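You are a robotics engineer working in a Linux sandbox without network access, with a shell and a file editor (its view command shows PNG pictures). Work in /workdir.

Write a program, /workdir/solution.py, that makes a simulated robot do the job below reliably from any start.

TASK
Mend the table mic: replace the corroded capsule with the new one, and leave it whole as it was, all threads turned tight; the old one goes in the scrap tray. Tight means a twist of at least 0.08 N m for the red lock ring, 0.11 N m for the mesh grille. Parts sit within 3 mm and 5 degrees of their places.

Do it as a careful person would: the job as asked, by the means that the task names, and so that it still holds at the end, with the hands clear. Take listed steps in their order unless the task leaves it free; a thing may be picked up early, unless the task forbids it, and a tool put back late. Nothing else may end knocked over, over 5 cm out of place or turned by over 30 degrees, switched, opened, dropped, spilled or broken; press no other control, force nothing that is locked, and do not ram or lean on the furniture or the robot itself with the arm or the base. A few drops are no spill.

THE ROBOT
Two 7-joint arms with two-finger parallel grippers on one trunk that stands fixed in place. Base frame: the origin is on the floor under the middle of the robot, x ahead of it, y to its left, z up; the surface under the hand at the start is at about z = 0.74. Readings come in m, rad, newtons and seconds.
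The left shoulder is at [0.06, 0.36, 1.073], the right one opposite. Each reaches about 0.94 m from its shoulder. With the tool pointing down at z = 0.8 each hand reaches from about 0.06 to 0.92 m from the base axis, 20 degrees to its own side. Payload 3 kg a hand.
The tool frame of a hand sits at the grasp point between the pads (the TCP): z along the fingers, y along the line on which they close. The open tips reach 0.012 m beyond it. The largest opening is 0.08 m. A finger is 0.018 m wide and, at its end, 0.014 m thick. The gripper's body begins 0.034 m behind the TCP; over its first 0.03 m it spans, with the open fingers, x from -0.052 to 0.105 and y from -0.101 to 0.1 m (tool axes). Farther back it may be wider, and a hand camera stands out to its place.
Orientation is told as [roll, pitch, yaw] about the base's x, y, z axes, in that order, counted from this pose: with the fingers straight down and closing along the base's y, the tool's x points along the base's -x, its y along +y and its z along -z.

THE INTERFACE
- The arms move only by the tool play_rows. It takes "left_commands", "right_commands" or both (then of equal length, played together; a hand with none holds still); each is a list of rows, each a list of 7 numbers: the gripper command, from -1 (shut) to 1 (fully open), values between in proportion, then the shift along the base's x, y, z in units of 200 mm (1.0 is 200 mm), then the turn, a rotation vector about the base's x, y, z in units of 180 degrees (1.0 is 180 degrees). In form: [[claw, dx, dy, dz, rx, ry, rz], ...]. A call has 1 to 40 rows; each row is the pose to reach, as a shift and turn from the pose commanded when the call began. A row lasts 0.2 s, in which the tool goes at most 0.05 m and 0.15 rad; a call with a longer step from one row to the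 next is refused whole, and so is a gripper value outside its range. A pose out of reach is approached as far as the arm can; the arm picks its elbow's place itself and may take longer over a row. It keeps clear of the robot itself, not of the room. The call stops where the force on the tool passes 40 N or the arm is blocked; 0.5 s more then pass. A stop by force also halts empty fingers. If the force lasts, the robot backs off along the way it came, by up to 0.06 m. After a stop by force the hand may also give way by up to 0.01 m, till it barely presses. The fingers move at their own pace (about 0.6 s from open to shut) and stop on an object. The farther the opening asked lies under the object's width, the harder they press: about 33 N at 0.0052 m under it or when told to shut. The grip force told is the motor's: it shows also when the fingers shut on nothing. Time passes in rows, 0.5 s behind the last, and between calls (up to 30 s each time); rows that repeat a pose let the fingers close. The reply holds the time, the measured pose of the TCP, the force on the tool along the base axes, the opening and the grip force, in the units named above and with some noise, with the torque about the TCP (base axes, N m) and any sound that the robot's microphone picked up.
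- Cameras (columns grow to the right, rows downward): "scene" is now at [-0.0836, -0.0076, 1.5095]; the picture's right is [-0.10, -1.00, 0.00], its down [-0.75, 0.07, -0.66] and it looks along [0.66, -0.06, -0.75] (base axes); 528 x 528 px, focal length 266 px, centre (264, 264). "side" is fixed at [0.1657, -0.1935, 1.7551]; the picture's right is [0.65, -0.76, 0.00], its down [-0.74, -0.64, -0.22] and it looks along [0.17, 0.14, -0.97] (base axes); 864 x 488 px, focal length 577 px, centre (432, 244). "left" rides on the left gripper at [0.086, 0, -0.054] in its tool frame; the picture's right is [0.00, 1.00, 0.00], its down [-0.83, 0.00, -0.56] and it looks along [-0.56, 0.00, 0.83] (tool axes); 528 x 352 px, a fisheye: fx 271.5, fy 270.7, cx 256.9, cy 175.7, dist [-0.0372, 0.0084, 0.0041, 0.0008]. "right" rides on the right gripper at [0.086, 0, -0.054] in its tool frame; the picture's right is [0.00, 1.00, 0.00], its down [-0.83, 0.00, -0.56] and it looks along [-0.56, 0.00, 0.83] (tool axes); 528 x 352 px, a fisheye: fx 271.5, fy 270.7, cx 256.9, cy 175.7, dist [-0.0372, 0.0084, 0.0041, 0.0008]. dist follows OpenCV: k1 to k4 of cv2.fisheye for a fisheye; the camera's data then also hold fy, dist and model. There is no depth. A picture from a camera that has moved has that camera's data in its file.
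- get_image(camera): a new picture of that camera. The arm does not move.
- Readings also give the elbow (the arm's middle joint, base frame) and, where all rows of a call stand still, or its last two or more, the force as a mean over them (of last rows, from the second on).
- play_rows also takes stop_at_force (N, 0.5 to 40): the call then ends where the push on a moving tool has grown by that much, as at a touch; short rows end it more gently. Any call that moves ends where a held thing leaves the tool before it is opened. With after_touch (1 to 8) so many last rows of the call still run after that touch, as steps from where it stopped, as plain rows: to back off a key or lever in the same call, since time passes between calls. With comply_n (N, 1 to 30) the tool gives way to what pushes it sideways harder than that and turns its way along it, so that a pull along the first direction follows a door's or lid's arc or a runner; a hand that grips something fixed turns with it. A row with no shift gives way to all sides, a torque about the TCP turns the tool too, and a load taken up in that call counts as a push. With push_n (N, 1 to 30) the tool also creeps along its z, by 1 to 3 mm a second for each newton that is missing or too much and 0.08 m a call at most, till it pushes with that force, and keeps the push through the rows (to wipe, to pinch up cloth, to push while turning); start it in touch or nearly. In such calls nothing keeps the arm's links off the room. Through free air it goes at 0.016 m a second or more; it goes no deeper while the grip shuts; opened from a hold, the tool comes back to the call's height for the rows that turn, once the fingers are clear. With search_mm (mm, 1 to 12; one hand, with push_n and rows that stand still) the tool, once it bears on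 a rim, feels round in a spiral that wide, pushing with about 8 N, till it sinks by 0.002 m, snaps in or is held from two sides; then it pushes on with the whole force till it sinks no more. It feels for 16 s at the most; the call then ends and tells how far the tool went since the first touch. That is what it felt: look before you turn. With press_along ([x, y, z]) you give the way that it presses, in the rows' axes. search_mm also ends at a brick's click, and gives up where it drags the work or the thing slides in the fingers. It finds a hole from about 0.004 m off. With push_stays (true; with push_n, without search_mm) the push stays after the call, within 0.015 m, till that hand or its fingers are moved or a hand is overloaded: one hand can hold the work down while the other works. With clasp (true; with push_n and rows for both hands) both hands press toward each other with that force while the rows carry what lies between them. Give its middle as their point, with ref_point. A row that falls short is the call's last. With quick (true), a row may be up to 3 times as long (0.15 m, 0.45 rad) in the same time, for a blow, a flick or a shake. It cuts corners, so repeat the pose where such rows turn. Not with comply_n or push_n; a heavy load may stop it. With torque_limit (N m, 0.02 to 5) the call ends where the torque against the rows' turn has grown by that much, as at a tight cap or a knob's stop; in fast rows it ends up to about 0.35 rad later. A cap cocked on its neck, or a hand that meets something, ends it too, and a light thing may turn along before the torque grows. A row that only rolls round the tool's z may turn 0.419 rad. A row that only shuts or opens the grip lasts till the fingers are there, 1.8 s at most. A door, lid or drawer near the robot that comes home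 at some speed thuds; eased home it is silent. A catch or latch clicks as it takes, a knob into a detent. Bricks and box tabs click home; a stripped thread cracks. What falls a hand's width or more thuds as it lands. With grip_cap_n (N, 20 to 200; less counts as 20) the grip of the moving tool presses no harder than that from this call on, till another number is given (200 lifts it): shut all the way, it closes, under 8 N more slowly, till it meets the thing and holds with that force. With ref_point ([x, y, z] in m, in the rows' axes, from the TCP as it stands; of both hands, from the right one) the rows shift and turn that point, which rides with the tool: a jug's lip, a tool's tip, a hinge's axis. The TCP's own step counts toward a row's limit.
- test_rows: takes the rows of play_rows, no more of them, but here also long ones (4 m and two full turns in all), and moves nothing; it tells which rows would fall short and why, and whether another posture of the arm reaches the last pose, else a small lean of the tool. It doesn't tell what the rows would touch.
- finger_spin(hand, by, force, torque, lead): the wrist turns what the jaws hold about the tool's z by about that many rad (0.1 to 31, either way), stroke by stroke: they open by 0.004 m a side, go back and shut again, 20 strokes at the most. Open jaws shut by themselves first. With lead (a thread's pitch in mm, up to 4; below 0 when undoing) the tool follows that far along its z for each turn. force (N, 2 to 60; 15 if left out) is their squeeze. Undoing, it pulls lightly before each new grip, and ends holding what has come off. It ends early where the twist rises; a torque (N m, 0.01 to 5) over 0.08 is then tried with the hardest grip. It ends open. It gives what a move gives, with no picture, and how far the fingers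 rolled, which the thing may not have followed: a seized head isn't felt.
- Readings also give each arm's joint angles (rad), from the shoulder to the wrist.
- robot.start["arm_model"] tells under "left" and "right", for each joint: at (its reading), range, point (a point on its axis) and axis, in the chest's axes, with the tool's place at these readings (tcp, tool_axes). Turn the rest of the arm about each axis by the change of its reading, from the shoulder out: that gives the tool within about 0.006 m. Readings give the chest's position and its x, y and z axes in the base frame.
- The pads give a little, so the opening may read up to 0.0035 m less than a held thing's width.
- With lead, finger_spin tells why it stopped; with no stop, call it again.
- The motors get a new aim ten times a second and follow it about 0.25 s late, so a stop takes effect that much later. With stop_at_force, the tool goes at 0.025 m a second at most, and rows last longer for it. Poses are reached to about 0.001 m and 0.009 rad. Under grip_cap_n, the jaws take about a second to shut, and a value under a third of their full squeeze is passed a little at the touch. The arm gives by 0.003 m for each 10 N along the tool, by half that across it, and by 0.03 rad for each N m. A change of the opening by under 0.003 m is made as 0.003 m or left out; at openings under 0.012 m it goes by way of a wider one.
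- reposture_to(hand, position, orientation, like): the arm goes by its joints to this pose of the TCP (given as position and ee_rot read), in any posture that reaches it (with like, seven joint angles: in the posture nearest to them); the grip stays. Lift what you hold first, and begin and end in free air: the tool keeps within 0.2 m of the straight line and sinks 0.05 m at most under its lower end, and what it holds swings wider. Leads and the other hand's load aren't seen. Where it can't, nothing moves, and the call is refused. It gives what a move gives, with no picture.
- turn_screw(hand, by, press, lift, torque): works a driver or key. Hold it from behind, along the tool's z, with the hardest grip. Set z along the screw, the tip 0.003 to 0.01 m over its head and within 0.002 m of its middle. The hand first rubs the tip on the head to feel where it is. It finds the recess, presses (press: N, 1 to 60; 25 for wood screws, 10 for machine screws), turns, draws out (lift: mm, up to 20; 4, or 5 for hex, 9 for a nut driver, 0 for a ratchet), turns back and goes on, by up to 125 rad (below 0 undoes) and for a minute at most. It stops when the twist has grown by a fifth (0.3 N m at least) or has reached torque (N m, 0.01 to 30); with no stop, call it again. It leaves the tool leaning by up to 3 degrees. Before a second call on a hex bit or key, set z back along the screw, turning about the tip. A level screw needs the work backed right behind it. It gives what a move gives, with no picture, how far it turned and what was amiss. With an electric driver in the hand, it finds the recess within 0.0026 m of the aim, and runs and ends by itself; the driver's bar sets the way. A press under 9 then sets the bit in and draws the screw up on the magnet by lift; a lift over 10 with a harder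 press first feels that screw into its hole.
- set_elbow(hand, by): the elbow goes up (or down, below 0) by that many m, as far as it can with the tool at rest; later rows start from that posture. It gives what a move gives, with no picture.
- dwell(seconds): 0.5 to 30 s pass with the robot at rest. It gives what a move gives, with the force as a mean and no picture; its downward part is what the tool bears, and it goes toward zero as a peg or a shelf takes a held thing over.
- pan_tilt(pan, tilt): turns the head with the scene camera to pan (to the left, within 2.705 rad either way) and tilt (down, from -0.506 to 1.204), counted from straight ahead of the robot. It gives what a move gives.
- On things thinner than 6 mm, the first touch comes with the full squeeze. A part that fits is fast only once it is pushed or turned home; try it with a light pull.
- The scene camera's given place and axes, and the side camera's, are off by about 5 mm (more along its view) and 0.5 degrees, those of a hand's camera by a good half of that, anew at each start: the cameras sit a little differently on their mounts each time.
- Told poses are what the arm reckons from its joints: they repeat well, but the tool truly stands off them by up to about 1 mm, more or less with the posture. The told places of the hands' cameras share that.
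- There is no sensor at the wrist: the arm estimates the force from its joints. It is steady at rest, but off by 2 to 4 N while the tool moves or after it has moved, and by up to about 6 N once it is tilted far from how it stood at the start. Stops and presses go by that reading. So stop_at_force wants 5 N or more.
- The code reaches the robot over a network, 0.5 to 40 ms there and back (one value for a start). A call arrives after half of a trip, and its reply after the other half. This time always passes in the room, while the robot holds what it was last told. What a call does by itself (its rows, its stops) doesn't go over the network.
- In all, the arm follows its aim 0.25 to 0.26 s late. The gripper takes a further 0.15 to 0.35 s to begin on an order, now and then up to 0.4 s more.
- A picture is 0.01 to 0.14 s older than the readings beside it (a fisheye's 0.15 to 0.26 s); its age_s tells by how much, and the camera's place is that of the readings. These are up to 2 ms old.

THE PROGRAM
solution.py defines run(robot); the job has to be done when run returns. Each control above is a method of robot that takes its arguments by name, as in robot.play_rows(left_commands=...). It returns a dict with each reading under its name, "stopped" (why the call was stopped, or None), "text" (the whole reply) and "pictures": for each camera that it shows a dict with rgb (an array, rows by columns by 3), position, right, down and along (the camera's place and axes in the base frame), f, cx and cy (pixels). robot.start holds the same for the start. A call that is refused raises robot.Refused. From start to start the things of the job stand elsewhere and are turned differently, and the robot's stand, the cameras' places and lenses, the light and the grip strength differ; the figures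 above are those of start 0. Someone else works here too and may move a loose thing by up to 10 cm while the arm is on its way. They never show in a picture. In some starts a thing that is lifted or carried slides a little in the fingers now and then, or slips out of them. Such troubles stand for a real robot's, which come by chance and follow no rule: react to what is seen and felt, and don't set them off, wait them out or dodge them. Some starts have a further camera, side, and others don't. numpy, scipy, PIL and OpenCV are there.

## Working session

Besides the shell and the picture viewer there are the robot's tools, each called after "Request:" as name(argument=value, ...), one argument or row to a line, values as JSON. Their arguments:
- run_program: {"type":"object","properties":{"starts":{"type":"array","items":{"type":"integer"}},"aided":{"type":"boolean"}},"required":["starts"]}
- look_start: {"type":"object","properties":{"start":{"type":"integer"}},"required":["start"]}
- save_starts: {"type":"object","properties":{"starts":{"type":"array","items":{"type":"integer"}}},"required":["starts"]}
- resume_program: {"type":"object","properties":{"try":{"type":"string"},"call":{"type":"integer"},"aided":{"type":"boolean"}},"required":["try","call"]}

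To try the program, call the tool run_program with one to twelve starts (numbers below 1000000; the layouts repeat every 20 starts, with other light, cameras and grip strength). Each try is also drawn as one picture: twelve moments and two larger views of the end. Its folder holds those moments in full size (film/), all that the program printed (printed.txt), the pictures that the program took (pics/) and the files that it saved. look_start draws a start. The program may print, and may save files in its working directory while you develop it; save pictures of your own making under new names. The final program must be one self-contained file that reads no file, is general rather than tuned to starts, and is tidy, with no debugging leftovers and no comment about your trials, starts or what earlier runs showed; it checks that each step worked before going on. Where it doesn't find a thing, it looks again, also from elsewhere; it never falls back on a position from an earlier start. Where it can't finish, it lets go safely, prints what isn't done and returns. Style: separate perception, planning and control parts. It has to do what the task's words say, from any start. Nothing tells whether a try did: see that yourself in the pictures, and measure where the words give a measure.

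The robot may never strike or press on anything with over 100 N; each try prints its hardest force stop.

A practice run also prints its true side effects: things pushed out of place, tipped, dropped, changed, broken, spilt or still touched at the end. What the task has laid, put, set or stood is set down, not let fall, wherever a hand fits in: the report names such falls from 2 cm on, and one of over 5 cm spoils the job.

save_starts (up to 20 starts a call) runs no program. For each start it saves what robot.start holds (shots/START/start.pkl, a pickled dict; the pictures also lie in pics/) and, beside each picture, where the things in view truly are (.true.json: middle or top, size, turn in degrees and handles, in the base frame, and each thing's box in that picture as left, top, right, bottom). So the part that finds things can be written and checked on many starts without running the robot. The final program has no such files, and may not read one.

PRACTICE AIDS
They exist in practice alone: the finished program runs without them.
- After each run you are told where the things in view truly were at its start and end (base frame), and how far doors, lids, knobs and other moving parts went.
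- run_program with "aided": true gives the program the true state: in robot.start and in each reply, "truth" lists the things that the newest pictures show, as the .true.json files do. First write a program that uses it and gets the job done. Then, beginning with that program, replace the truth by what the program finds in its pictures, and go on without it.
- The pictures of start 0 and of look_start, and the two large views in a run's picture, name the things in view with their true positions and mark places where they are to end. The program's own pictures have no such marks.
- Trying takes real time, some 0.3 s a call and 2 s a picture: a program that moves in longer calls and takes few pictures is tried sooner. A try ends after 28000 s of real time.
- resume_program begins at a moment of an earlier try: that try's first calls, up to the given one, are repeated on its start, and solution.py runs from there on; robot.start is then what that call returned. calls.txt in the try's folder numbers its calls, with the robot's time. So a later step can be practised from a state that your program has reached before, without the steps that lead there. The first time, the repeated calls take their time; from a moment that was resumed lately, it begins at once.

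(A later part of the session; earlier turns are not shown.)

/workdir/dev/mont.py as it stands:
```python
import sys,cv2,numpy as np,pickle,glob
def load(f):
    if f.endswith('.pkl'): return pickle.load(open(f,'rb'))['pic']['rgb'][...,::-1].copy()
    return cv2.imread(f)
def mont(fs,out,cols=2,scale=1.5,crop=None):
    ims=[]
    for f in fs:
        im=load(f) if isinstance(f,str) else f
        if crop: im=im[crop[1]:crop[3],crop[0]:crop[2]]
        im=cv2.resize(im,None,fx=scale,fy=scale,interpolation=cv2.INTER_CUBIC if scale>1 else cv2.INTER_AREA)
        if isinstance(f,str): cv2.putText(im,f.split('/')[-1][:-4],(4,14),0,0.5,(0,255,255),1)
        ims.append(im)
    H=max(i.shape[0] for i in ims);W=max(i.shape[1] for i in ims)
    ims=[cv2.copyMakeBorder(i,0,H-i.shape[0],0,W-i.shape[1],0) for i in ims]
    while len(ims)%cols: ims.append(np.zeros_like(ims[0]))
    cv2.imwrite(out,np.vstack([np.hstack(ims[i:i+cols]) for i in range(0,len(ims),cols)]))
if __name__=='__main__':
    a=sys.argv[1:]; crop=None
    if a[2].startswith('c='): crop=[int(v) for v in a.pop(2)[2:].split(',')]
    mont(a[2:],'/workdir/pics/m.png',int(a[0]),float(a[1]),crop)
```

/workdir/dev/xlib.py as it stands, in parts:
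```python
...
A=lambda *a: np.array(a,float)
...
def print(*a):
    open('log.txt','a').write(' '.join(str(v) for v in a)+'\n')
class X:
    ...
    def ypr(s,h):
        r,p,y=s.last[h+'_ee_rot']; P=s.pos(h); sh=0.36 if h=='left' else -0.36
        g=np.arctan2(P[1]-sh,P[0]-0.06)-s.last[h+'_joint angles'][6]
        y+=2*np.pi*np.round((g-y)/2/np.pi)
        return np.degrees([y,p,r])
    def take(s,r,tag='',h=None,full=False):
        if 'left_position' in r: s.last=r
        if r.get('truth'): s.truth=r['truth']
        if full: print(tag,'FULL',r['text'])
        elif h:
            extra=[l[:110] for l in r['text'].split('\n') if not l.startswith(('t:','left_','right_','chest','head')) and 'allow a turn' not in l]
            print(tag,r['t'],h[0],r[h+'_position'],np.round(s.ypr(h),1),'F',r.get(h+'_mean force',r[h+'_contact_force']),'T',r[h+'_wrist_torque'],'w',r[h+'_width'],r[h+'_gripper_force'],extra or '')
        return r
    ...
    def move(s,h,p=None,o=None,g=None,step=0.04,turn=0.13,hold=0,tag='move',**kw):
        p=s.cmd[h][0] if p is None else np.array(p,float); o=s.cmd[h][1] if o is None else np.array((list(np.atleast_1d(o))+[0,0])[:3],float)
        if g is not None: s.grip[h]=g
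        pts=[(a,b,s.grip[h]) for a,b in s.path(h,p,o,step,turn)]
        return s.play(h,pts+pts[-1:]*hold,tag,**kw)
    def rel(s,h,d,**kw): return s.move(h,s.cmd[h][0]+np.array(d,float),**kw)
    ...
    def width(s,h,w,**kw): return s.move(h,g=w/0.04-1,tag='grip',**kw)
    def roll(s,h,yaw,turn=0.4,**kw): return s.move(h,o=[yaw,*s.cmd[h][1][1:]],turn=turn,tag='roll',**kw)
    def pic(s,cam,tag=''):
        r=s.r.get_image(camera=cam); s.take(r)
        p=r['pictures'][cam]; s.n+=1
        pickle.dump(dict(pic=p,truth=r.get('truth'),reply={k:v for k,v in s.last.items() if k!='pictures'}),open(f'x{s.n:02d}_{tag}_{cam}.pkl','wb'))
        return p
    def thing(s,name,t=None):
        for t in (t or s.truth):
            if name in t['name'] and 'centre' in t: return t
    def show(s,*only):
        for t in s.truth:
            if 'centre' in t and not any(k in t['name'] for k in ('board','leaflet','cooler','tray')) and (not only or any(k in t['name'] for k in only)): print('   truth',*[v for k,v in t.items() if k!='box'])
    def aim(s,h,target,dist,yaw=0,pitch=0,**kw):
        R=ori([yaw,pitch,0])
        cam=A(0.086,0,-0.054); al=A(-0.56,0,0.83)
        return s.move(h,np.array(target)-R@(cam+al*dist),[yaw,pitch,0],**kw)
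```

View /workdir/pics/m.png

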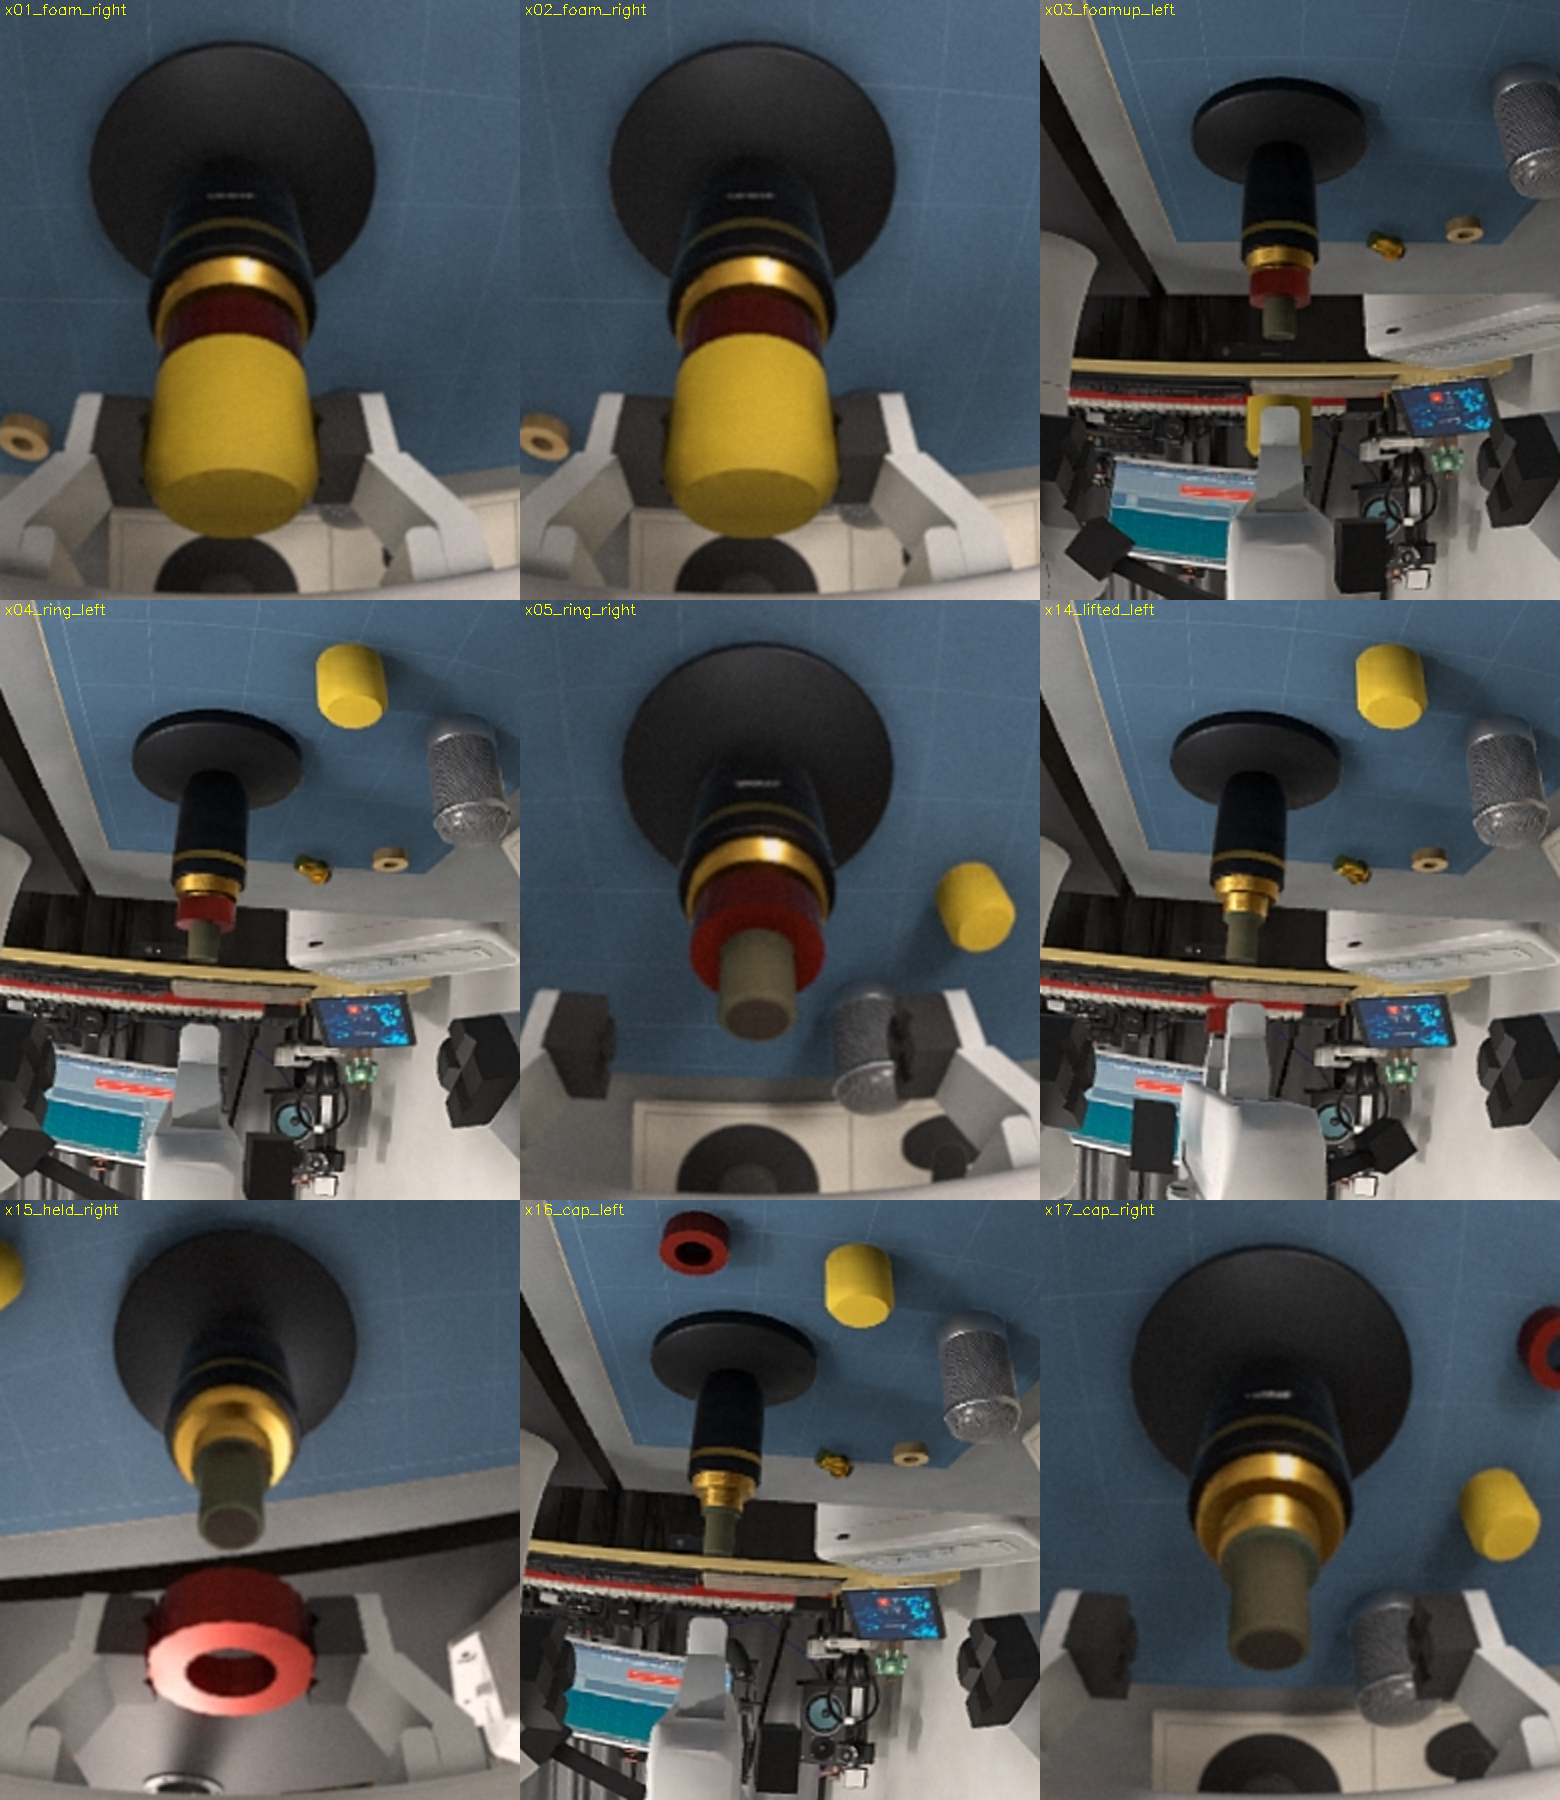

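```bash
cd /workdir/dev; sed -i "s/and 'allow a turn' not in l/and 'allow a turn' not in l and 'so far' not in l/" xlib.py; tail -3 ../runs/006_start2/calls.txt
cat > e5.py <<'EOF'
def run(robot):
    x=X(robot); R='right'
    m=A(0.3195,-0.1455,0)
    x.move('left',A(0.32,0.15,0.90),[-90,-45,0])
    x.move(R,A(m[0],m[1],0.870),0,hold=1)
    x.width(R,0.0,hold=2); x.pic(R,'cap')
    for k in range(10):
        x.rel(R,[0,0,0.001],hold=3); 
    x.pic('left','pull'); x.show('corr','table')
    x.rel(R,[0,0,0.02],hold=3,step=0.002); x.pic('left','pull'); x.show('corr','table'); x.pic(R,'pull')
EOF
cat xlib.py e5.py > ../solution.py
```

```text
128 180.4 s get_image
129 181.3 s play_rows
130 181.3 s get_image
```

Request:
resume_program(
  try="006_start2",
  call=129,
  aided=true,
)

```text
start 2: the program ran to its end; ended at 203 s after 18 calls; force stops 5, the hardest at 60 N; side effects: mic old is still touched; picture: runs/007_start2/film.png
truly, at the start (base frame, m): new capsule middle [0.414, -0.297, 0.76], turned 146.0 degrees; mesh grille middle [0.32, -0.145, 0.868], turned -90.0 degrees; scrap tray top [0.475, 0.185, 0.753], turned -90.0 degrees; blue project board middle [0.38, -0.025, 0.75], turned -90.0 degrees; scrap tray middle [0.475, 0.185, 0.76], turned -90.0 degrees; table mic middle [0.32, -0.145, 0.8], turned -90.0 degrees; microphone leaflet middle [0.675, -0.025, 0.873], turned -90.0 degrees
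truly, at the end (base frame, m): yellow foam liner middle [0.38, -0.042, 0.764], turned -88.0 degrees; new capsule middle [0.415, -0.295, 0.76], turned 95.0 degrees; red lock ring middle [0.299, -0.027, 0.756], turned 35.0 degrees; mesh grille middle [0.459, -0.085, 0.783], turned 22.0 degrees; corroded capsule middle [0.32, -0.146, 0.89], turned -89.0 degrees; scrap tray top [0.475, 0.185, 0.753], turned -90.0 degrees; table mic middle [0.32, -0.145, 0.8], turned -89.0 degrees; blue project board middle [0.38, -0.025, 0.75], turned -90.0 degrees; scrap tray middle [0.475, 0.185, 0.76], turned -90.0 degrees; microphone leaflet middle [0.675, -0.025, 0.873], turned -90.0 degrees
```

```bash
cd /workdir/runs/007_start2; cat log.txt | cut -c1-200;  python3 /workdir/dev/mont.py 4 1.6 c=140,40,400,340 x*.pkl
```

```text
move 183.2 l [0.3197, 0.1503, 0.9004] [-89.9 -45.1   0.2] F [-0.2, -2.7, 1.0] T [0.17, 0.02, -0.04] w 0.08 0.1 
move 184.6 r [0.3195, -0.146, 0.8697] [ 0.2 -0.1 -0.1] F [-1.1, 2.7, -1.7] T [-0.31, -0.03, -0.13] w 0.08 0.0 
grip 186.7 r [0.3195, -0.1459, 0.8696] [-0.1 -0.1 -0.1] F [-0.64, 2.95, -1.57] T [-0.22, 0.04, -0.05] w 0.0163 35.7 ['heard: pop']
move 188.1 r [0.3193, -0.1456, 0.8709] [-0.1 -0.1 -0.1] F [-0.65, 1.74, -0.43] T [-0.15, 0.09, -0.09] w 0.0163 35.9 
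move 189.4 r [0.3192, -0.1458, 0.8719] [-0.1 -0.1 -0.1] F [0.04, 0.5, -2.05] T [-0.01, 0.19, -0.1] w 0.0163 36.2 
move 190.7 r [0.319, -0.1457, 0.8728] [-0.1 -0.1 -0.1] F [-0.66, 0.26, -1.71] T [0.02, 0.13, -0.12] w 0.0163 36.2 
move 192.0 r [0.3193, -0.1457, 0.8738] [-0.1 -0.1 -0.1] F [0.04, 1.46, -2.82] T [-0.08, 0.19, -0.09] w 0.0163 35.8 
move 193.3 r [0.3191, -0.1457, 0.8747] [-0.1 -0.1 -0.1] F [-1.2, 3.0, -3.35] T [-0.25, 0.05, -0.13] w 0.0163 35.8 
move 194.6 r [0.3192, -0.1457, 0.8756] [-0.1 -0.1 -0.1] F [-0.15, 1.36, -1.95] T [-0.07, 0.18, -0.08] w 0.0163 36.4 
move 195.9 r [0.3193, -0.1457, 0.8766] [-0.1 -0.1 -0.1] F [0.1, 0.84, -2.43] T [0.0, 0.2, -0.05] w 0.0163 35.5 
move 197.2 r [0.3191, -0.1455, 0.8775] [-0.1 -0.1 -0.1] F [0.54, 2.8, -3.38] T [-0.17, 0.25, -0.08] w 0.0163 35.4 
move 198.5 r [0.3192, -0.1458, 0.8786] [-0.1 -0.1 -0.1] F [0.73, 1.64, -2.9] T [-0.08, 0.28, -0.07] w 0.0163 35.8 
move 199.8 r [0.3192, -0.1457, 0.8793] [-0.1 -0.1 -0.1] F [-0.46, 1.88, -3.41] T [-0.09, 0.17, -0.11] w 0.0163 36.2 
   truth corroded capsule [0.32, -0.146, 0.87] [0.023, 0.023, 0.036] -89.0 0 [0.852, 0.888]
   truth table mic [0.32, -0.145, 0.8] [0.11, 0.11, 0.103] -89.0 0 [0.749, 0.852]
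move 203.2 r [0.3195, -0.1459, 0.8996] [-0.1 -0.1 -0.1] F [-1.12, 1.11, -1.72] T [0.09, -0.08, -0.04] w 0.0163 36.7 
   truth corroded capsule [0.32, -0.146, 0.89] [0.023, 0.023, 0.036] -89.0 0 [0.872, 0.908]
   truth table mic [0.32, -0.145, 0.8] [0.11, 0.11, 0.103] -89.0 0 [0.749, 0.852]
```

View /workdir/pics/m.png

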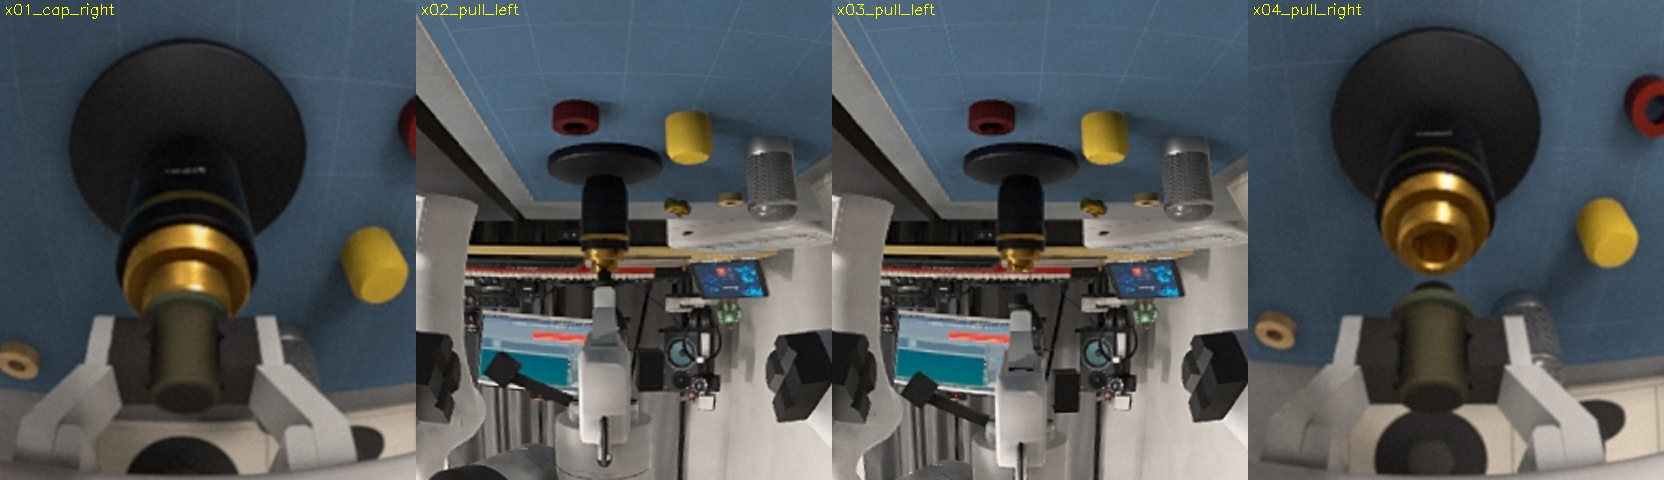

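```bash
cd /workdir/dev; tail -2 ../runs/007_start2/calls.txt
cat > e6.py <<'EOF'
def run(robot):
    x=X(robot); R='right'; x.grip[R]=-1
    m=A(0.3195,-0.1457,0)
    x.move(R,A(m[0],m[1],0.882),0,hold=3)
    for z in (0.876,0.873,0.872,0.871,0.870,0.869,0.868,0.867,0.866,0.865):
        x.z(R,z,hold=3,step=0.001)
    x.pic('left','in'); x.show('corr','table')
    for z in (0.868,0.870,0.871,0.872,0.873,0.874,0.875,0.876,0.878,0.884):
        x.z(R,z,hold=3,step=0.001)
    x.pic('left','in'); x.show('corr','table')
    for d in (0.001,0.002,0.003):
        print('offset',d)
        x.move(R,A(m[0],m[1]+d,0.884),0,hold=3)
        x.z(R,0.868,step=0.001,stop_at_force=6)
        x.pic('left','in'); x.show('corr','table')
        x.z(R,0.884,step=0.002)
EOF
cat xlib.py e6.py > ../solution.py
```

```text
146 203.2 s get_image
147 203.2 s get_image
```

Request:
resume_program(
  try="007_start2",
  call=145,
  aided=true,
)

```text
start 2: the program ran to its end; ended at 252 s after 35 calls; force stops 0; side effects: mic old is still touched; picture: runs/008_start2/film.png
truly, at the start (base frame, m): new capsule middle [0.414, -0.297, 0.76], turned 146.0 degrees; mesh grille middle [0.32, -0.145, 0.868], turned -90.0 degrees; scrap tray top [0.475, 0.185, 0.753], turned -90.0 degrees; blue project board middle [0.38, -0.025, 0.75], turned -90.0 degrees; scrap tray middle [0.475, 0.185, 0.76], turned -90.0 degrees; table mic middle [0.32, -0.145, 0.8], turned -90.0 degrees; microphone leaflet middle [0.675, -0.025, 0.873], turned -90.0 degrees
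truly, at the end (base frame, m): yellow foam liner middle [0.38, -0.042, 0.764], turned -88.0 degrees; new capsule middle [0.415, -0.295, 0.76], turned 95.0 degrees; red lock ring middle [0.299, -0.027, 0.756], turned 35.0 degrees; mesh grille middle [0.459, -0.085, 0.783], turned 22.0 degrees; corroded capsule middle [0.32, -0.142, 0.875], turned -89.0 degrees; scrap tray top [0.475, 0.185, 0.753], turned -90.0 degrees; table mic middle [0.32, -0.145, 0.8], turned -89.0 degrees; blue project board middle [0.38, -0.025, 0.75], turned -90.0 degrees; scrap tray middle [0.475, 0.185, 0.76], turned -90.0 degrees; microphone leaflet middle [0.675, -0.025, 0.873], turned -90.0 degrees
```

```bash
cd /workdir/runs/008_start2; cat log.txt | cut -c1-200
```

```text
move 204.5 r [0.3192, -0.1454, 0.8823] [-0.1 -0.1 -0.1] F [-0.2, 0.88, -1.3] T [-0.05, 0.04, 0.03] w 0.0163 36.6 
move 207.0 r [0.3194, -0.1456, 0.8765] [-0.1 -0.1 -0.1] F [-0.48, 1.67, -1.17] T [-0.15, -0.05, 0.1] w 0.0163 36.1 
move 208.9 r [0.3196, -0.1454, 0.8733] [-0.1 -0.1 -0.1] F [0.29, 1.43, -1.04] T [-0.09, 0.1, 0.12] w 0.0163 36.1 
move 210.4 r [0.3198, -0.1456, 0.8725] [-0.1 -0.1 -0.1] F [0.33, 1.36, -0.16] T [-0.08, 0.03, 0.04] w 0.0163 36.3 
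move 211.9 r [0.3196, -0.1457, 0.8713] [-0.1 -0.1 -0.1] F [-0.39, 1.62, -0.81] T [-0.09, -0.04, 0.1] w 0.0163 35.7 
move 213.4 r [0.3196, -0.1456, 0.8709] [-0.1 -0.1 -0.1] F [-0.04, 1.36, 1.69] T [-0.05, -0.03, 0.08] w 0.0163 35.7 
move 214.9 r [0.3196, -0.1455, 0.8709] [-0.1 -0.1 -0.1] F [-0.18, 1.01, 2.83] T [-0.07, -0.03, 0.06] w 0.0163 36.7 
move 216.4 r [0.3196, -0.1457, 0.8708] [-0.1 -0.1  0. ] F [-1.06, 3.05, 5.34] T [-0.05, -0.01, 0.1] w 0.0163 36.4 
move 217.9 r [0.3197, -0.1455, 0.8708] [-0.1 -0.1 -0.1] F [-1.73, -0.06, 8.86] T [-0.09, -0.02, 0.09] w 0.0163 36.6 
move 219.4 r [0.3196, -0.1453, 0.8707] [-0.1 -0.2  0. ] F [-2.67, 1.71, 11.57] T [-0.06, 0.0, 0.09] w 0.0163 36.1 
move 220.9 r [0.3197, -0.1453, 0.8707] [-0.1 -0.2  0. ] F [-3.5, 1.05, 14.62] T [-0.06, 0.03, 0.08] w 0.0163 36.0 
   truth corroded capsule [0.32, -0.145, 0.861] [0.023, 0.023, 0.036] -89.0 0 [0.844, 0.879]
   truth table mic [0.32, -0.145, 0.8] [0.11, 0.11, 0.103] -89.0 0 [0.749, 0.852]
move 222.9 r [0.3197, -0.1454, 0.8708] [-0.1 -0.1  0. ] F [-2.01, 2.45, 8.72] T [-0.06, 0.02, 0.1] w 0.0163 35.7 
move 224.6 r [0.3197, -0.1453, 0.8708] [-0.1 -0.1 -0.1] F [-0.23, 1.03, 3.12] T [-0.08, -0.03, 0.08] w 0.0163 36.2 
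move 226.1 r [0.3196, -0.1457, 0.8709] [-0.1 -0.1 -0.1] F [0.48, 1.43, -0.04] T [-0.03, 0.03, 0.07] w 0.0163 36.0 
move 227.6 r [0.3196, -0.1457, 0.872] [-0.1 -0.1 -0.1] F [0.12, 1.06, -1.24] T [0.0, -0.04, 0.03] w 0.0163 36.1 
move 229.1 r [0.3196, -0.1456, 0.8729] [-0.1 -0.1 -0.1] F [-1.42, 1.34, -2.18] T [-0.09, -0.11, -0.03] w 0.0163 36.1 
move 230.6 r [0.3196, -0.1457, 0.8738] [-0.1 -0.1 -0.1] F [-0.63, 1.34, -1.86] T [-0.08, -0.04, -0.05] w 0.0163 36.2 
move 232.1 r [0.3195, -0.1457, 0.8747] [-0.1 -0.1 -0.1] F [-1.29, 0.94, -1.11] T [-0.08, -0.08, -0.06] w 0.0163 35.9 
move 233.6 r [0.3194, -0.1456, 0.8765] [-0.1 -0.1 -0.1] F [-1.12, 1.19, -1.8] T [-0.09, -0.1, -0.05] w 0.0163 36.1 
move 235.3 r [0.3195, -0.1456, 0.8779] [-0.1 -0.1 -0.1] F [-0.48, 1.59, -2.01] T [-0.16, -0.01, -0.06] w 0.0163 36.0 
move 237.9 r [0.3191, -0.1456, 0.8839] [-0.1 -0.1 -0.1] F [-0.57, -0.23, 0.26] T [0.0, 0.07, -0.07] w 0.0163 36.2 
   truth corroded capsule [0.319, -0.146, 0.875] [0.023, 0.023, 0.036] -89.0 0 [0.857, 0.892]
   truth table mic [0.32, -0.146, 0.8] [0.11, 0.11, 0.103] -89.0 0 [0.749, 0.852]
offset 0.001
move 239.2 r [0.3193, -0.1446, 0.8839] [-0.1 -0.1 -0.1] F [0.19, 0.42, -1.8] T [-0.08, 0.09, 0.0] w 0.0163 35.7 
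move 241.4 r [0.3195, -0.145, 0.8778] [-0.1 -0.1 -0.1] F [0.3, 1.1, -1.0] T [-0.22, 0.19, 0.14] w 0.0163 35.9 ['stopped in row 9 (right hand): the force on the tool changed by as much as was asked; th
   truth corroded capsule [0.32, -0.145, 0.869] [0.023, 0.023, 0.036] -89.0 0 [0.851, 0.886]
   truth table mic [0.32, -0.145, 0.8] [0.11, 0.11, 0.103] -89.0 0 [0.749, 0.852]
move 242.7 r [0.3191, -0.1448, 0.8847] [-0.1 -0.1 -0.1] F [0.0, 0.8, -1.3] T [-0.07, 0.16, 0.02] w 0.0163 36.1 
offset 0.002
move 244.1 r [0.3191, -0.1438, 0.8846] [-0.1 -0.1 -0.1] F [-0.25, 1.72, -1.48] T [-0.18, 0.12, -0.01] w 0.0163 36.4 
move 246.2 r [0.3193, -0.1436, 0.8791] [ 0.2  0.2 -0.1] F [-0.3, 2.7, 0.3] T [-0.31, 0.12, 0.04] w 0.0163 35.6 ['stopped in row 8 (right hand): the force on the tool changed by as much as was asked; t
   truth corroded capsule [0.32, -0.144, 0.87] [0.023, 0.023, 0.036] -88.0 0 [0.852, 0.888]
   truth table mic [0.32, -0.145, 0.8] [0.11, 0.11, 0.103] -89.0 0 [0.749, 0.852]
move 247.3 r [0.3193, -0.1437, 0.8836] [ 0.2  0.2 -0.1] F [-1.5, 2.1, -1.1] T [-0.2, -0.08, -0.1] w 0.0163 35.6 
offset 0.003
move 248.6 r [0.3197, -0.1423, 0.8839] [-0.3  0.1  0.4] F [-0.47, 1.63, -2.58] T [-0.2, 0.04, -0.03] w 0.0163 36.0 
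move 250.7 r [0.3193, -0.1431, 0.879] [-0.3  0.2  0.4] F [0.4, 1.4, -0.2] T [-0.24, 0.27, 0.02] w 0.0163 35.9 ['stopped in row 8 (right hand): the force on the tool changed by as much as was asked; th
   truth corroded capsule [0.32, -0.143, 0.87] [0.023, 0.023, 0.036] -89.0 1 [0.852, 0.888]
   truth table mic [0.32, -0.145, 0.8] [0.11, 0.11, 0.103] -89.0 0 [0.749, 0.852]
move 251.8 r [0.3197, -0.1421, 0.8844] [-0.3  0.1  0.4] F [0.7, 1.7, -0.7] T [-0.31, 0.29, -0.09] w 0.0163 36.1 
```

```bash
cd /workdir/dev; 
cat > e7.py <<'EOF'
def run(robot):
    x=X(robot); R='right'; x.grip[R]=-1
    m=A(0.3195,-0.1457,0)
    x.move(R,A(m[0],m[1],0.882),0,hold=3)
    for z in (0.872,0.865,0.864,0.863,0.862,0.861,0.860,0.859):
        x.z(R,z,hold=3,step=0.001)
    x.pic('left','in'); x.show('corr','table')
    for z in (0.868,0.870,0.871,0.872,0.873,0.874,0.875,0.876,0.878):
        x.z(R,z,hold=3,step=0.001)
    x.pic('left','in'); x.show('corr','table')
    x.z(R,0.872,step=0.001,hold=1)
    x.move(R,hold=15,push_n=25,full=True)
    x.width(R,0.05); x.z(R,0.93)
    x.pic('left','in'); x.show('corr','table','ring')
    r=A(*x.thing('ring')['centre'])
    x.move('left',A(0.32,0.25,0.95),[-90,-45,0])
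    x.move(R,A(r[0],r[1],0.93),90); x.z(R,0.7635); x.width(R,0); x.z(R,0.92)
    x.move(R,A(m[0],m[1],0.92),170); x.z(R,0.89,hold=1); x.pic('left','ringon'); x.show('ring','corr')
    x.z(R,0.858,step=0.001,stop_at_force=6); x.pic('left','ringon'); x.show('ring','corr')
EOF
cat xlib.py e7.py > ../solution.py
```

```text
(no output)
```

Request:
resume_program(
  try="007_start2",
  call=145,
  aided=true,
)

```text
start 2: the program ran to its end; ended at 259 s after 35 calls; force stops 1, the hardest at 40 N; side effects: mic old is still touched; picture: runs/009_start2/film.png
truly, at the start (base frame, m): new capsule middle [0.414, -0.297, 0.76], turned 146.0 degrees; mesh grille middle [0.32, -0.145, 0.868], turned -90.0 degrees; scrap tray top [0.475, 0.185, 0.753], turned -90.0 degrees; blue project board middle [0.38, -0.025, 0.75], turned -90.0 degrees; scrap tray middle [0.475, 0.185, 0.76], turned -90.0 degrees; table mic middle [0.32, -0.145, 0.8], turned -90.0 degrees; microphone leaflet middle [0.675, -0.025, 0.873], turned -90.0 degrees
truly, at the end (base frame, m): yellow foam liner middle [0.38, -0.042, 0.764], turned -88.0 degrees; new capsule middle [0.415, -0.295, 0.76], turned 95.0 degrees; red lock ring middle [0.299, -0.027, 0.756], turned 35.0 degrees; mesh grille middle [0.46, -0.085, 0.783], turned 22.0 degrees; corroded capsule middle [0.32, -0.145, 0.862], turned -88.0 degrees; scrap tray top [0.475, 0.185, 0.753], turned -90.0 degrees; table mic middle [0.32, -0.145, 0.8], turned -89.0 degrees; blue project board middle [0.38, -0.025, 0.75], turned -90.0 degrees; scrap tray middle [0.475, 0.185, 0.76], turned -90.0 degrees; microphone leaflet middle [0.675, -0.025, 0.873], turned -90.0 degrees
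```

```bash
cd /workdir/runs/009_start2; cat log.txt | cut -c1-200 | grep -v -E '^(left_|chest|head|right_(j|e))'; tail -1 calls.txt
```

```text
move 204.5 r [0.3195, -0.1455, 0.882] [-0.1 -0.1 -0.1] F [0.46, 0.73, -2.18] T [0.05, 0.17, 0.05] w 0.0163 36.6 
move 207.8 r [0.3195, -0.1456, 0.8723] [-0.1 -0.1 -0.1] F [-1.66, 0.2, -0.15] T [-0.08, -0.05, 0.13] w 0.0163 36.1 
move 210.5 r [0.3197, -0.1452, 0.8706] [-0.1 -0.2 -0.1] F [-5.21, 0.89, 14.35] T [-0.15, 0.07, 0.07] w 0.0163 35.7 
move 212.0 r [0.3198, -0.1452, 0.8705] [-0.1 -0.2 -0.1] F [-6.04, 0.0, 17.51] T [-0.18, 0.04, 0.07] w 0.0163 36.3 
move 213.5 r [0.3195, -0.1452, 0.8698] [-0.1 -0.2  0. ] F [-6.37, -1.33, 18.51] T [-0.09, 0.13, 0.0] w 0.0163 35.5 ['heard: snap']
move 215.0 r [0.3196, -0.1452, 0.8697] [-0.1 -0.2  0. ] F [-5.83, -2.07, 20.97] T [-0.1, 0.13, 0.0] w 0.0163 35.4 
move 216.5 r [0.3197, -0.1451, 0.8697] [-0.1 -0.3  0. ] F [-6.76, -3.16, 24.09] T [-0.07, 0.12, -0.01] w 0.0163 36.4 
move 218.0 r [0.3198, -0.145, 0.8696] [-0.1 -0.4  0. ] F [-7.75, -4.22, 27.26] T [-0.1, 0.12, 0.0] w 0.0163 35.8 
move 219.5 r [0.32, -0.145, 0.8695] [-0.1 -0.4  0. ] F [-8.71, -5.35, 30.44] T [-0.12, 0.07, -0.01] w 0.0163 36.0 
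   truth corroded capsule [0.32, -0.145, 0.86] [0.023, 0.023, 0.036] -89.0 0 [0.843, 0.878]
   truth table mic [0.32, -0.145, 0.8] [0.11, 0.11, 0.103] -89.0 0 [0.749, 0.852]
move 222.7 r [0.3199, -0.145, 0.8695] [-0.1 -0.4  0. ] F [2.12, 2.07, 1.39] T [-0.02, -0.01, 0.02] w 0.0163 36.2 
move 224.4 r [0.3199, -0.1451, 0.8695] [-0.1 -0.3  0. ] F [0.81, 4.19, -3.99] T [-0.03, -0.03, 0.0] w 0.0163 36.0 
move 225.9 r [0.3199, -0.1456, 0.8715] [-0.1 -0.1  0. ] F [1.47, 3.65, -1.84] T [-0.11, 0.24, -0.06] w 0.0163 35.6 ['heard: pop']
move 227.4 r [0.3198, -0.1456, 0.8724] [-0.1 -0.1 -0.1] F [0.59, 1.56, -2.33] T [-0.11, 0.16, -0.06] w 0.0163 35.9 
move 228.9 r [0.32, -0.1455, 0.8733] [-0.1 -0.1 -0.1] F [-0.92, 1.01, -2.79] T [-0.14, 0.11, -0.06] w 0.0163 35.1 
move 230.4 r [0.32, -0.1454, 0.8744] [-0.1 -0.1 -0.1] F [-1.38, 0.8, -2.16] T [-0.11, 0.02, -0.08] w 0.0163 35.4 
move 231.9 r [0.3199, -0.1456, 0.8753] [-0.1 -0.1 -0.1] F [-1.26, 0.61, -1.39] T [-0.13, 0.02, -0.09] w 0.0163 35.7 
move 233.4 r [0.32, -0.1457, 0.8761] [-0.1 -0.1 -0.1] F [-0.32, 1.8, -2.04] T [-0.26, 0.11, -0.08] w 0.0163 36.0 
move 235.1 r [0.3196, -0.1458, 0.8781] [-0.1 -0.1 -0.1] F [-0.69, 2.02, -2.13] T [-0.33, 0.03, -0.15] w 0.0163 36.0 
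   truth corroded capsule [0.32, -0.146, 0.869] [0.023, 0.023, 0.036] -89.0 0 [0.851, 0.887]
   truth table mic [0.32, -0.145, 0.8] [0.11, 0.11, 0.103] -89.0 0 [0.749, 0.852]
move 237.3 r [0.3196, -0.1455, 0.8722] [-0.1 -0.1 -0.1] F [0.2, 1.7, 0.0] T [-0.23, 0.08, 0.06] w 0.0163 36.1 
move FULL t: 241.0
right_position: [0.3198, -0.1453, 0.8695]
right_contact_force: [-6.2, -1.5, 24.3]
right_mean force: [-5.97, -1.84, 23.01]
right_wrist_torque: [-0.32, 0.21, 0.0]
right_width: 0.0163
right_gripper_force: 35.9
right joints allow a turn about the tool's z of: [2.094, -4.363]
heard: snap
stops so far: 5, the hardest at 60 N
grip 243.3 r [0.3198, -0.1451, 0.8705] [-0.1 -0.3  0. ] F [-1.15, 1.26, -1.25] T [-0.21, 0.05, 0.04] w 0.0503 0.0 ['heard: pop']
move 244.3 r [0.3195, -0.1456, 0.921] [-0.1  0.1  0.1] F [-0.2, 1.9, -2.4] T [-0.29, 0.2, 0.02] w 0.0503 0.2 
   truth red lock ring [0.299, -0.027, 0.756] [0.032, 0.032, 0.014] 35.0 0 [0.749, 0.762]
   truth corroded capsule [0.32, -0.145, 0.862] [0.023, 0.023, 0.036] -88.0 0 [0.844, 0.879]
   truth table mic [0.32, -0.145, 0.8] [0.11, 0.11, 0.103] -89.0 0 [0.749, 0.852]
move 246.9 l [0.3198, 0.25, 0.9496] [269.7 -45.2   0.2] F [1.7, -3.1, 1.1] T [0.09, 0.1, -0.27] w 0.08 0.0 
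move 250.0 r [0.2987, -0.0279, 0.9212] [90.4  0.5  0.1] F [0.0, 2.7, -0.3] T [-0.37, -0.04, -0.05] w 0.0503 0.0 
move 251.7 r [0.2984, -0.0263, 0.7768] [90.   1.   0.4] F [-1.6, 3.0, 0.9] T [-0.62, 0.05, -0.22] w 0.0503 0.0 ['stopped in row 5 (right hand): the force on the tool passed its limit at 40 N (the read
grip 253.0 r [0.2983, -0.0259, 0.7771] [90.   0.8  0.3] F [-0.29, 1.5, -1.59] T [-0.22, 0.13, -0.02] w 0.0 28.3 
move 254.3 r [0.2976, -0.0256, 0.9203] [90.   0.7  0.3] F [0.1, 0.9, -3.6] T [-0.04, 0.13, -0.06] w 0.0 28.1 
move 257.0 r [0.3191, -0.1451, 0.9199] [170.2  -0.3  -0.1] F [-1.4, 2.8, -1.6] T [-0.32, 0.11, 0.09] w 0.0 27.7 
move 257.9 r [0.3196, -0.1448, 0.8917] [170.   -0.3  -0.2] F [0.1, 1.6, 2.7] T [-0.31, 0.2, -0.01] w 0.0 28.2 
   truth red lock ring [0.299, -0.027, 0.756] [0.032, 0.032, 0.014] 35.0 0 [0.749, 0.762]
   truth corroded capsule [0.32, -0.145, 0.861] [0.023, 0.023, 0.036] -88.0 0 [0.844, 0.879]
move 259.0 r [0.3198, -0.1447, 0.8918] [170.   -0.3  -0.2] F [-1.7, 0.6, -0.5] T [-0.16, 0.05, -0.03] w 0.0 27.8 ['stopped in row 3 (right hand): the force on the tool changed by as much as was asked;
   truth red lock ring [0.299, -0.027, 0.756] [0.032, 0.032, 0.014] 35.0 0 [0.749, 0.762]
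   truth corroded capsule [0.32, -0.145, 0.862] [0.023, 0.023, 0.036] -88.0 0 [0.844, 0.879]
180 259.0 s get_image
```

```bash
cd /workdir/dev; sed -i "s/-s.last\[h+'_joint angles'\]\[6\]/+(1 if h=='left' else -1)*s.last[h+'_joint angles'][6]/" xlib.py; grep -n "246.9" ../runs/009_start2/calls.txt
cat > e8.py <<'EOF'
def run(robot):
    x=X(robot); R='right'
    m=A(0.3197,-0.1455,0)
    r=A(0.299,-0.027,0)
    x.move(R,A(r[0],r[1],0.93),225,g=0.3); x.z(R,0.7635); x.width(R,0); x.z(R,0.92)
    x.move(R,A(m[0],m[1],0.92),170); x.z(R,0.895,hold=1); x.pic('left','ringon'); x.show('ring','corr')
    x.z(R,0.858,step=0.001,stop_at_force=6); x.pic('left','ringon'); x.show('ring','corr')
    x.width(R,0.044); x.z(R,0.860,hold=1);x.pic('left','ringon'); x.show('ring','corr')
    for k in range(8):
        x.width(R,0,hold=1)
        r=x.roll(R,0,turn=0.1,torque_limit=0.06)
        x.pic('left','s'); x.show('ring','table','corr')
        if r['stopped']: break
        x.width(R,0.044); x.roll(R,170)
    for t in (0.06,0.09,0.12,0.15,0.2,0.25,0.3):
        print('limit',t)
        r=x.roll(R,x.cmd[R][1][0]-15,turn=0.02,torque_limit=t)
        x.pic('left','s'); x.show('ring','table','corr')
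EOF
cat xlib.py e8.py > ../solution.py
```

```text
171:171 246.9 s play_rows
```

Request:
resume_program(
  try="009_start2",
  call=171,
  aided=true,
)

```text
start 2: the program ran to its end; ended at 320 s after 39 calls; force stops 0; side effects: mic ring is still touched; picture: runs/010_start2/film.png
truly, at the start (base frame, m): new capsule middle [0.414, -0.297, 0.76], turned 146.0 degrees; mesh grille middle [0.32, -0.145, 0.868], turned -90.0 degrees; scrap tray top [0.475, 0.185, 0.753], turned -90.0 degrees; blue project board middle [0.38, -0.025, 0.75], turned -90.0 degrees; scrap tray middle [0.475, 0.185, 0.76], turned -90.0 degrees; table mic middle [0.32, -0.145, 0.8], turned -90.0 degrees; microphone leaflet middle [0.675, -0.025, 0.873], turned -90.0 degrees
truly, at the end (base frame, m): yellow foam liner middle [0.38, -0.042, 0.764], turned -88.0 degrees; new capsule middle [0.415, -0.295, 0.76], turned 95.0 degrees; red lock ring middle [0.32, -0.145, 0.854], turned -114.0 degrees; mesh grille middle [0.46, -0.085, 0.783], turned 22.0 degrees; corroded capsule middle [0.32, -0.145, 0.862], turned -89.0 degrees; scrap tray top [0.475, 0.185, 0.753], turned -90.0 degrees; table mic middle [0.32, -0.145, 0.8], turned -89.0 degrees; blue project board middle [0.38, -0.025, 0.75], turned -90.0 degrees; scrap tray middle [0.475, 0.185, 0.76], turned -90.0 degrees; microphone leaflet middle [0.675, -0.025, 0.873], turned -90.0 degrees
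```

```bash
cd /workdir/runs/010_start2; cat log.txt | cut -c1-230 | grep -v '^roll.*w 0.04' | grep -v '^grip.*w 0.04' | sed -E 's/\[0.0[0-9]+, 0.0[0-9]+, 0.0[0-9]+\]//; s/\[0.11, 0.11, 0.103\]//'
```

```text
move 253.6 r [0.2989, -0.0265, 0.9298] [225.3  -0.2   0. ] F [0.5, 1.3, -2.4] T [-0.14, 0.05, 0.01] w 0.0532 0.1 
move 255.1 r [0.2988, -0.0269, 0.7629] [225.1  -0.2   0. ] F [-0.3, 0.3, -0.9] T [-0.15, 0.09, 0.02] w 0.0532 0.1 
grip 256.7 r [0.2989, -0.0269, 0.7631] [225.1  -0.2  -0.1] F [0.32, 0.24, -1.07] T [-0.14, 0.17, -0.04] w 0.031 36.0 
move 258.0 r [0.2989, -0.0276, 0.9196] [225.1  -0.2  -0.1] F [-1.1, 0.3, -2.0] T [-0.13, 0.07, -0.02] w 0.031 36.4 
move 260.1 r [0.3195, -0.1455, 0.9192] [170.4  -0.4  -0.2] F [-0.5, 2.1, -0.6] T [-0.21, 0.12, -0.06] w 0.0312 36.0 
move 261.1 r [0.3199, -0.1458, 0.8947] [170.2  -0.2  -0.1] F [0.7, 0.3, -2.5] T [0.02, 0.23, 0.02] w 0.0312 35.9 
   truth red lock ring [0.32, -0.146, 0.887]  -32.0 1 [0.88, 0.894]
   truth corroded capsule [0.32, -0.145, 0.862]  -88.0 0 [0.844, 0.879]
move 268.6 r [0.3195, -0.1451, 0.8621] [170.1  -0.2   0. ] F [-0.9, 1.8, -0.6] T [-0.21, -0.01, 0.11] w 0.0312 35.8 ['stopped in row 35 (right hand): the force on the tool changed by as much as was asked; the commanded pose now ']
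   truth red lock ring [0.319, -0.145, 0.855]  -31.0 0 [0.848, 0.862]
   truth corroded capsule [0.32, -0.145, 0.862]  -88.0 0 [0.844, 0.879]
move 270.6 r [0.3196, -0.1453, 0.8603] [170.1  -0.2   0. ] F [0.6, 1.7, 0.1] T [-0.18, 0.08, 0.19] w 0.0442 0.0 
   truth red lock ring [0.319, -0.145, 0.855]  -31.0 0 [0.848, 0.861]
   truth corroded capsule [0.32, -0.145, 0.862]  -88.0 0 [0.844, 0.879]
grip 271.9 r [0.3196, -0.1452, 0.8603] [170.1  -0.2   0. ] F [0.71, 1.74, -0.03] T [-0.17, 0.1, 0.2] w 0.0315 35.8 
roll 278.8 r [0.3197, -0.1452, 0.8598] [ 0.1 -0.3  0. ] F [0.1, 3.3, -1.8] T [-0.4, 0.18, 0.08] w 0.0315 36.3 
   truth red lock ring [0.319, -0.145, 0.854]  159.0 0 [0.848, 0.861]
   truth corroded capsule [0.32, -0.145, 0.862]  -89.0 0 [0.844, 0.879]
   truth table mic [0.319, -0.145, 0.8]  -89.0 0 [0.749, 0.852]
grip 283.4 r [0.3198, -0.1453, 0.8604] [170.2  -0.2  -0.3] F [-1.36, 0.86, -1.05] T [-0.31, 0.0, 0.21] w 0.031 35.8 
roll 289.9 r [0.3195, -0.1452, 0.86] [ 0.  -0.3 -0.2] F [0.9, 1.6, -0.8] T [-0.19, 0.14, -0.01] w 0.031 36.1 
   truth red lock ring [0.32, -0.145, 0.854]  -12.0 0 [0.847, 0.861]
   truth corroded capsule [0.32, -0.145, 0.862]  -89.0 0 [0.844, 0.879]
   truth table mic [0.32, -0.145, 0.8]  -89.0 0 [0.749, 0.852]
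grip 295.1 r [0.3196, -0.1452, 0.8602] [170.2  -0.3  -0.1] F [0.33, 0.44, -1.3] T [-0.2, 0.22, -0.06] w 0.0318 36.1 
roll 296.0 r [0.3196, -0.1452, 0.8602] [167.9  -0.3  -0.1] F [-0.6, 2.3, -0.4] T [-0.3, 0.12, 0.09] w 0.0318 35.8 ['stopped in row 2 (right hand): the torque grew by the amount asked; the commanded pose is now the measured one']
   truth red lock ring [0.32, -0.145, 0.854]  -14.0 0 [0.847, 0.861]
   truth corroded capsule [0.32, -0.145, 0.862]  -89.0 0 [0.844, 0.879]
   truth table mic [0.32, -0.145, 0.8]  -89.0 0 [0.749, 0.852]
limit 0.06
roll 299.3 r [0.3196, -0.1452, 0.8601] [152.5  -0.3  -0.1] F [0.1, 2.3, -1.4] T [-0.29, 0.09, 0.04] w 0.0318 36.0 
   truth red lock ring [0.32, -0.145, 0.854]  -29.0 0 [0.847, 0.86]
   truth corroded capsule [0.32, -0.145, 0.862]  -89.0 0 [0.844, 0.879]
   truth table mic [0.32, -0.145, 0.8]  -89.0 0 [0.749, 0.852]
limit 0.09
roll 302.6 r [0.3196, -0.1452, 0.8601] [137.7  -0.3  -0.1] F [-1.2, 1.7, -2.1] T [-0.28, -0.12, -0.05] w 0.0318 35.4 
   truth red lock ring [0.32, -0.145, 0.854]  -44.0 0 [0.847, 0.86]
   truth corroded capsule [0.32, -0.145, 0.862]  -89.0 0 [0.844, 0.879]
   truth table mic [0.32, -0.145, 0.8]  -89.0 0 [0.749, 0.852]
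limit 0.12
roll 306.7 r [0.3196, -0.1452, 0.86] [128.3  -0.3  -0.1] F [-0.8, 1.9, -1.4] T [-0.32, 0.01, 0.05] w 0.0318 36.3 ['stopped in row 10 (right hand): the torque grew by the amount asked; the commanded pose is now the measured on']
   truth red lock ring [0.32, -0.145, 0.854]  -54.0 0 [0.847, 0.86]
   truth corroded capsule [0.32, -0.145, 0.862]  -89.0 0 [0.844, 0.879]
   truth table mic [0.32, -0.145, 0.8]  -89.0 0 [0.749, 0.852]
limit 0.15
roll 310.0 r [0.3196, -0.1451, 0.86] [113.5  -0.3  -0.1] F [-0.4, 1.2, -0.2] T [-0.14, 0.08, 0.0] w 0.0318 36.3 
   truth red lock ring [0.32, -0.145, 0.854]  -69.0 0 [0.847, 0.86]
   truth corroded capsule [0.32, -0.145, 0.862]  -89.0 0 [0.844, 0.879]
   truth table mic [0.32, -0.145, 0.8]  -89.0 0 [0.749, 0.852]
limit 0.2
roll 313.8 r [0.3197, -0.1451, 0.86] [98.6 -0.3 -0.1] F [-0.6, 2.0, -1.8] T [-0.19, 0.03, 0.0] w 0.0318 35.7 
   truth red lock ring [0.32, -0.145, 0.854]  -83.0 0 [0.847, 0.86]
   truth corroded capsule [0.32, -0.145, 0.862]  -89.0 0 [0.844, 0.879]
   truth table mic [0.32, -0.145, 0.8]  -89.0 0 [0.749, 0.852]
limit 0.25
roll 317.1 r [0.3197, -0.1451, 0.8599] [83.6 -0.3 -0.1] F [-0.7, 1.2, -1.4] T [-0.15, 0.06, 0.04] w 0.0318 36.3 
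   truth red lock ring [0.32, -0.145, 0.854]  -98.0 0 [0.847, 0.86]
   truth corroded capsule [0.32, -0.145, 0.862]  -89.0 0 [0.844, 0.879]
   truth table mic [0.32, -0.145, 0.8]  -89.0 0 [0.749, 0.852]
limit 0.3
roll 320.4 r [0.3197, -0.1451, 0.8599] [68.2 -0.3 -0.1] F [1.6, 0.1, -1.4] T [-0.08, 0.3, -0.04] w 0.0318 35.8 
   truth red lock ring [0.32, -0.145, 0.854]  -114.0 0 [0.847, 0.86]
   truth corroded capsule [0.32, -0.145, 0.862]  -89.0 0 [0.844, 0.879]
   truth table mic [0.32, -0.145, 0.8]  -89.0 0 [0.749, 0.852]
```

```bash
cd /workdir/dev; tail -1 ../runs/010_start2/calls.txt
python3 - <<'EOF'
s=open('xlib.py').read()
s=s.replace("    def aim(","""    def brief(s,*names):
        print('   T',*[f"{n}: z{t['centre'][2]} y{t['yaw']}" for n in names for t in [s.thing(n)] if t])
    def aim(""")
open('xlib.py','w').write(s)
EOF
cat > e9.py <<'EOF'
def run(robot):
    x=X(robot); R='right'
    done=0
    for k in range(6):
        x.width(R,0.044); x.roll(R,170); x.width(R,0,hold=1)
        for a in range(150,-11,-20):
            x.roll(R,a,turn=0.1,hold=3)
            x.pic('left','s'); x.brief('ring','table','corr')
            if x.thing('table')['yaw']<-110: return
EOF
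cat xlib.py e9.py > ../solution.py
```

```text
210 320.4 s get_image
```

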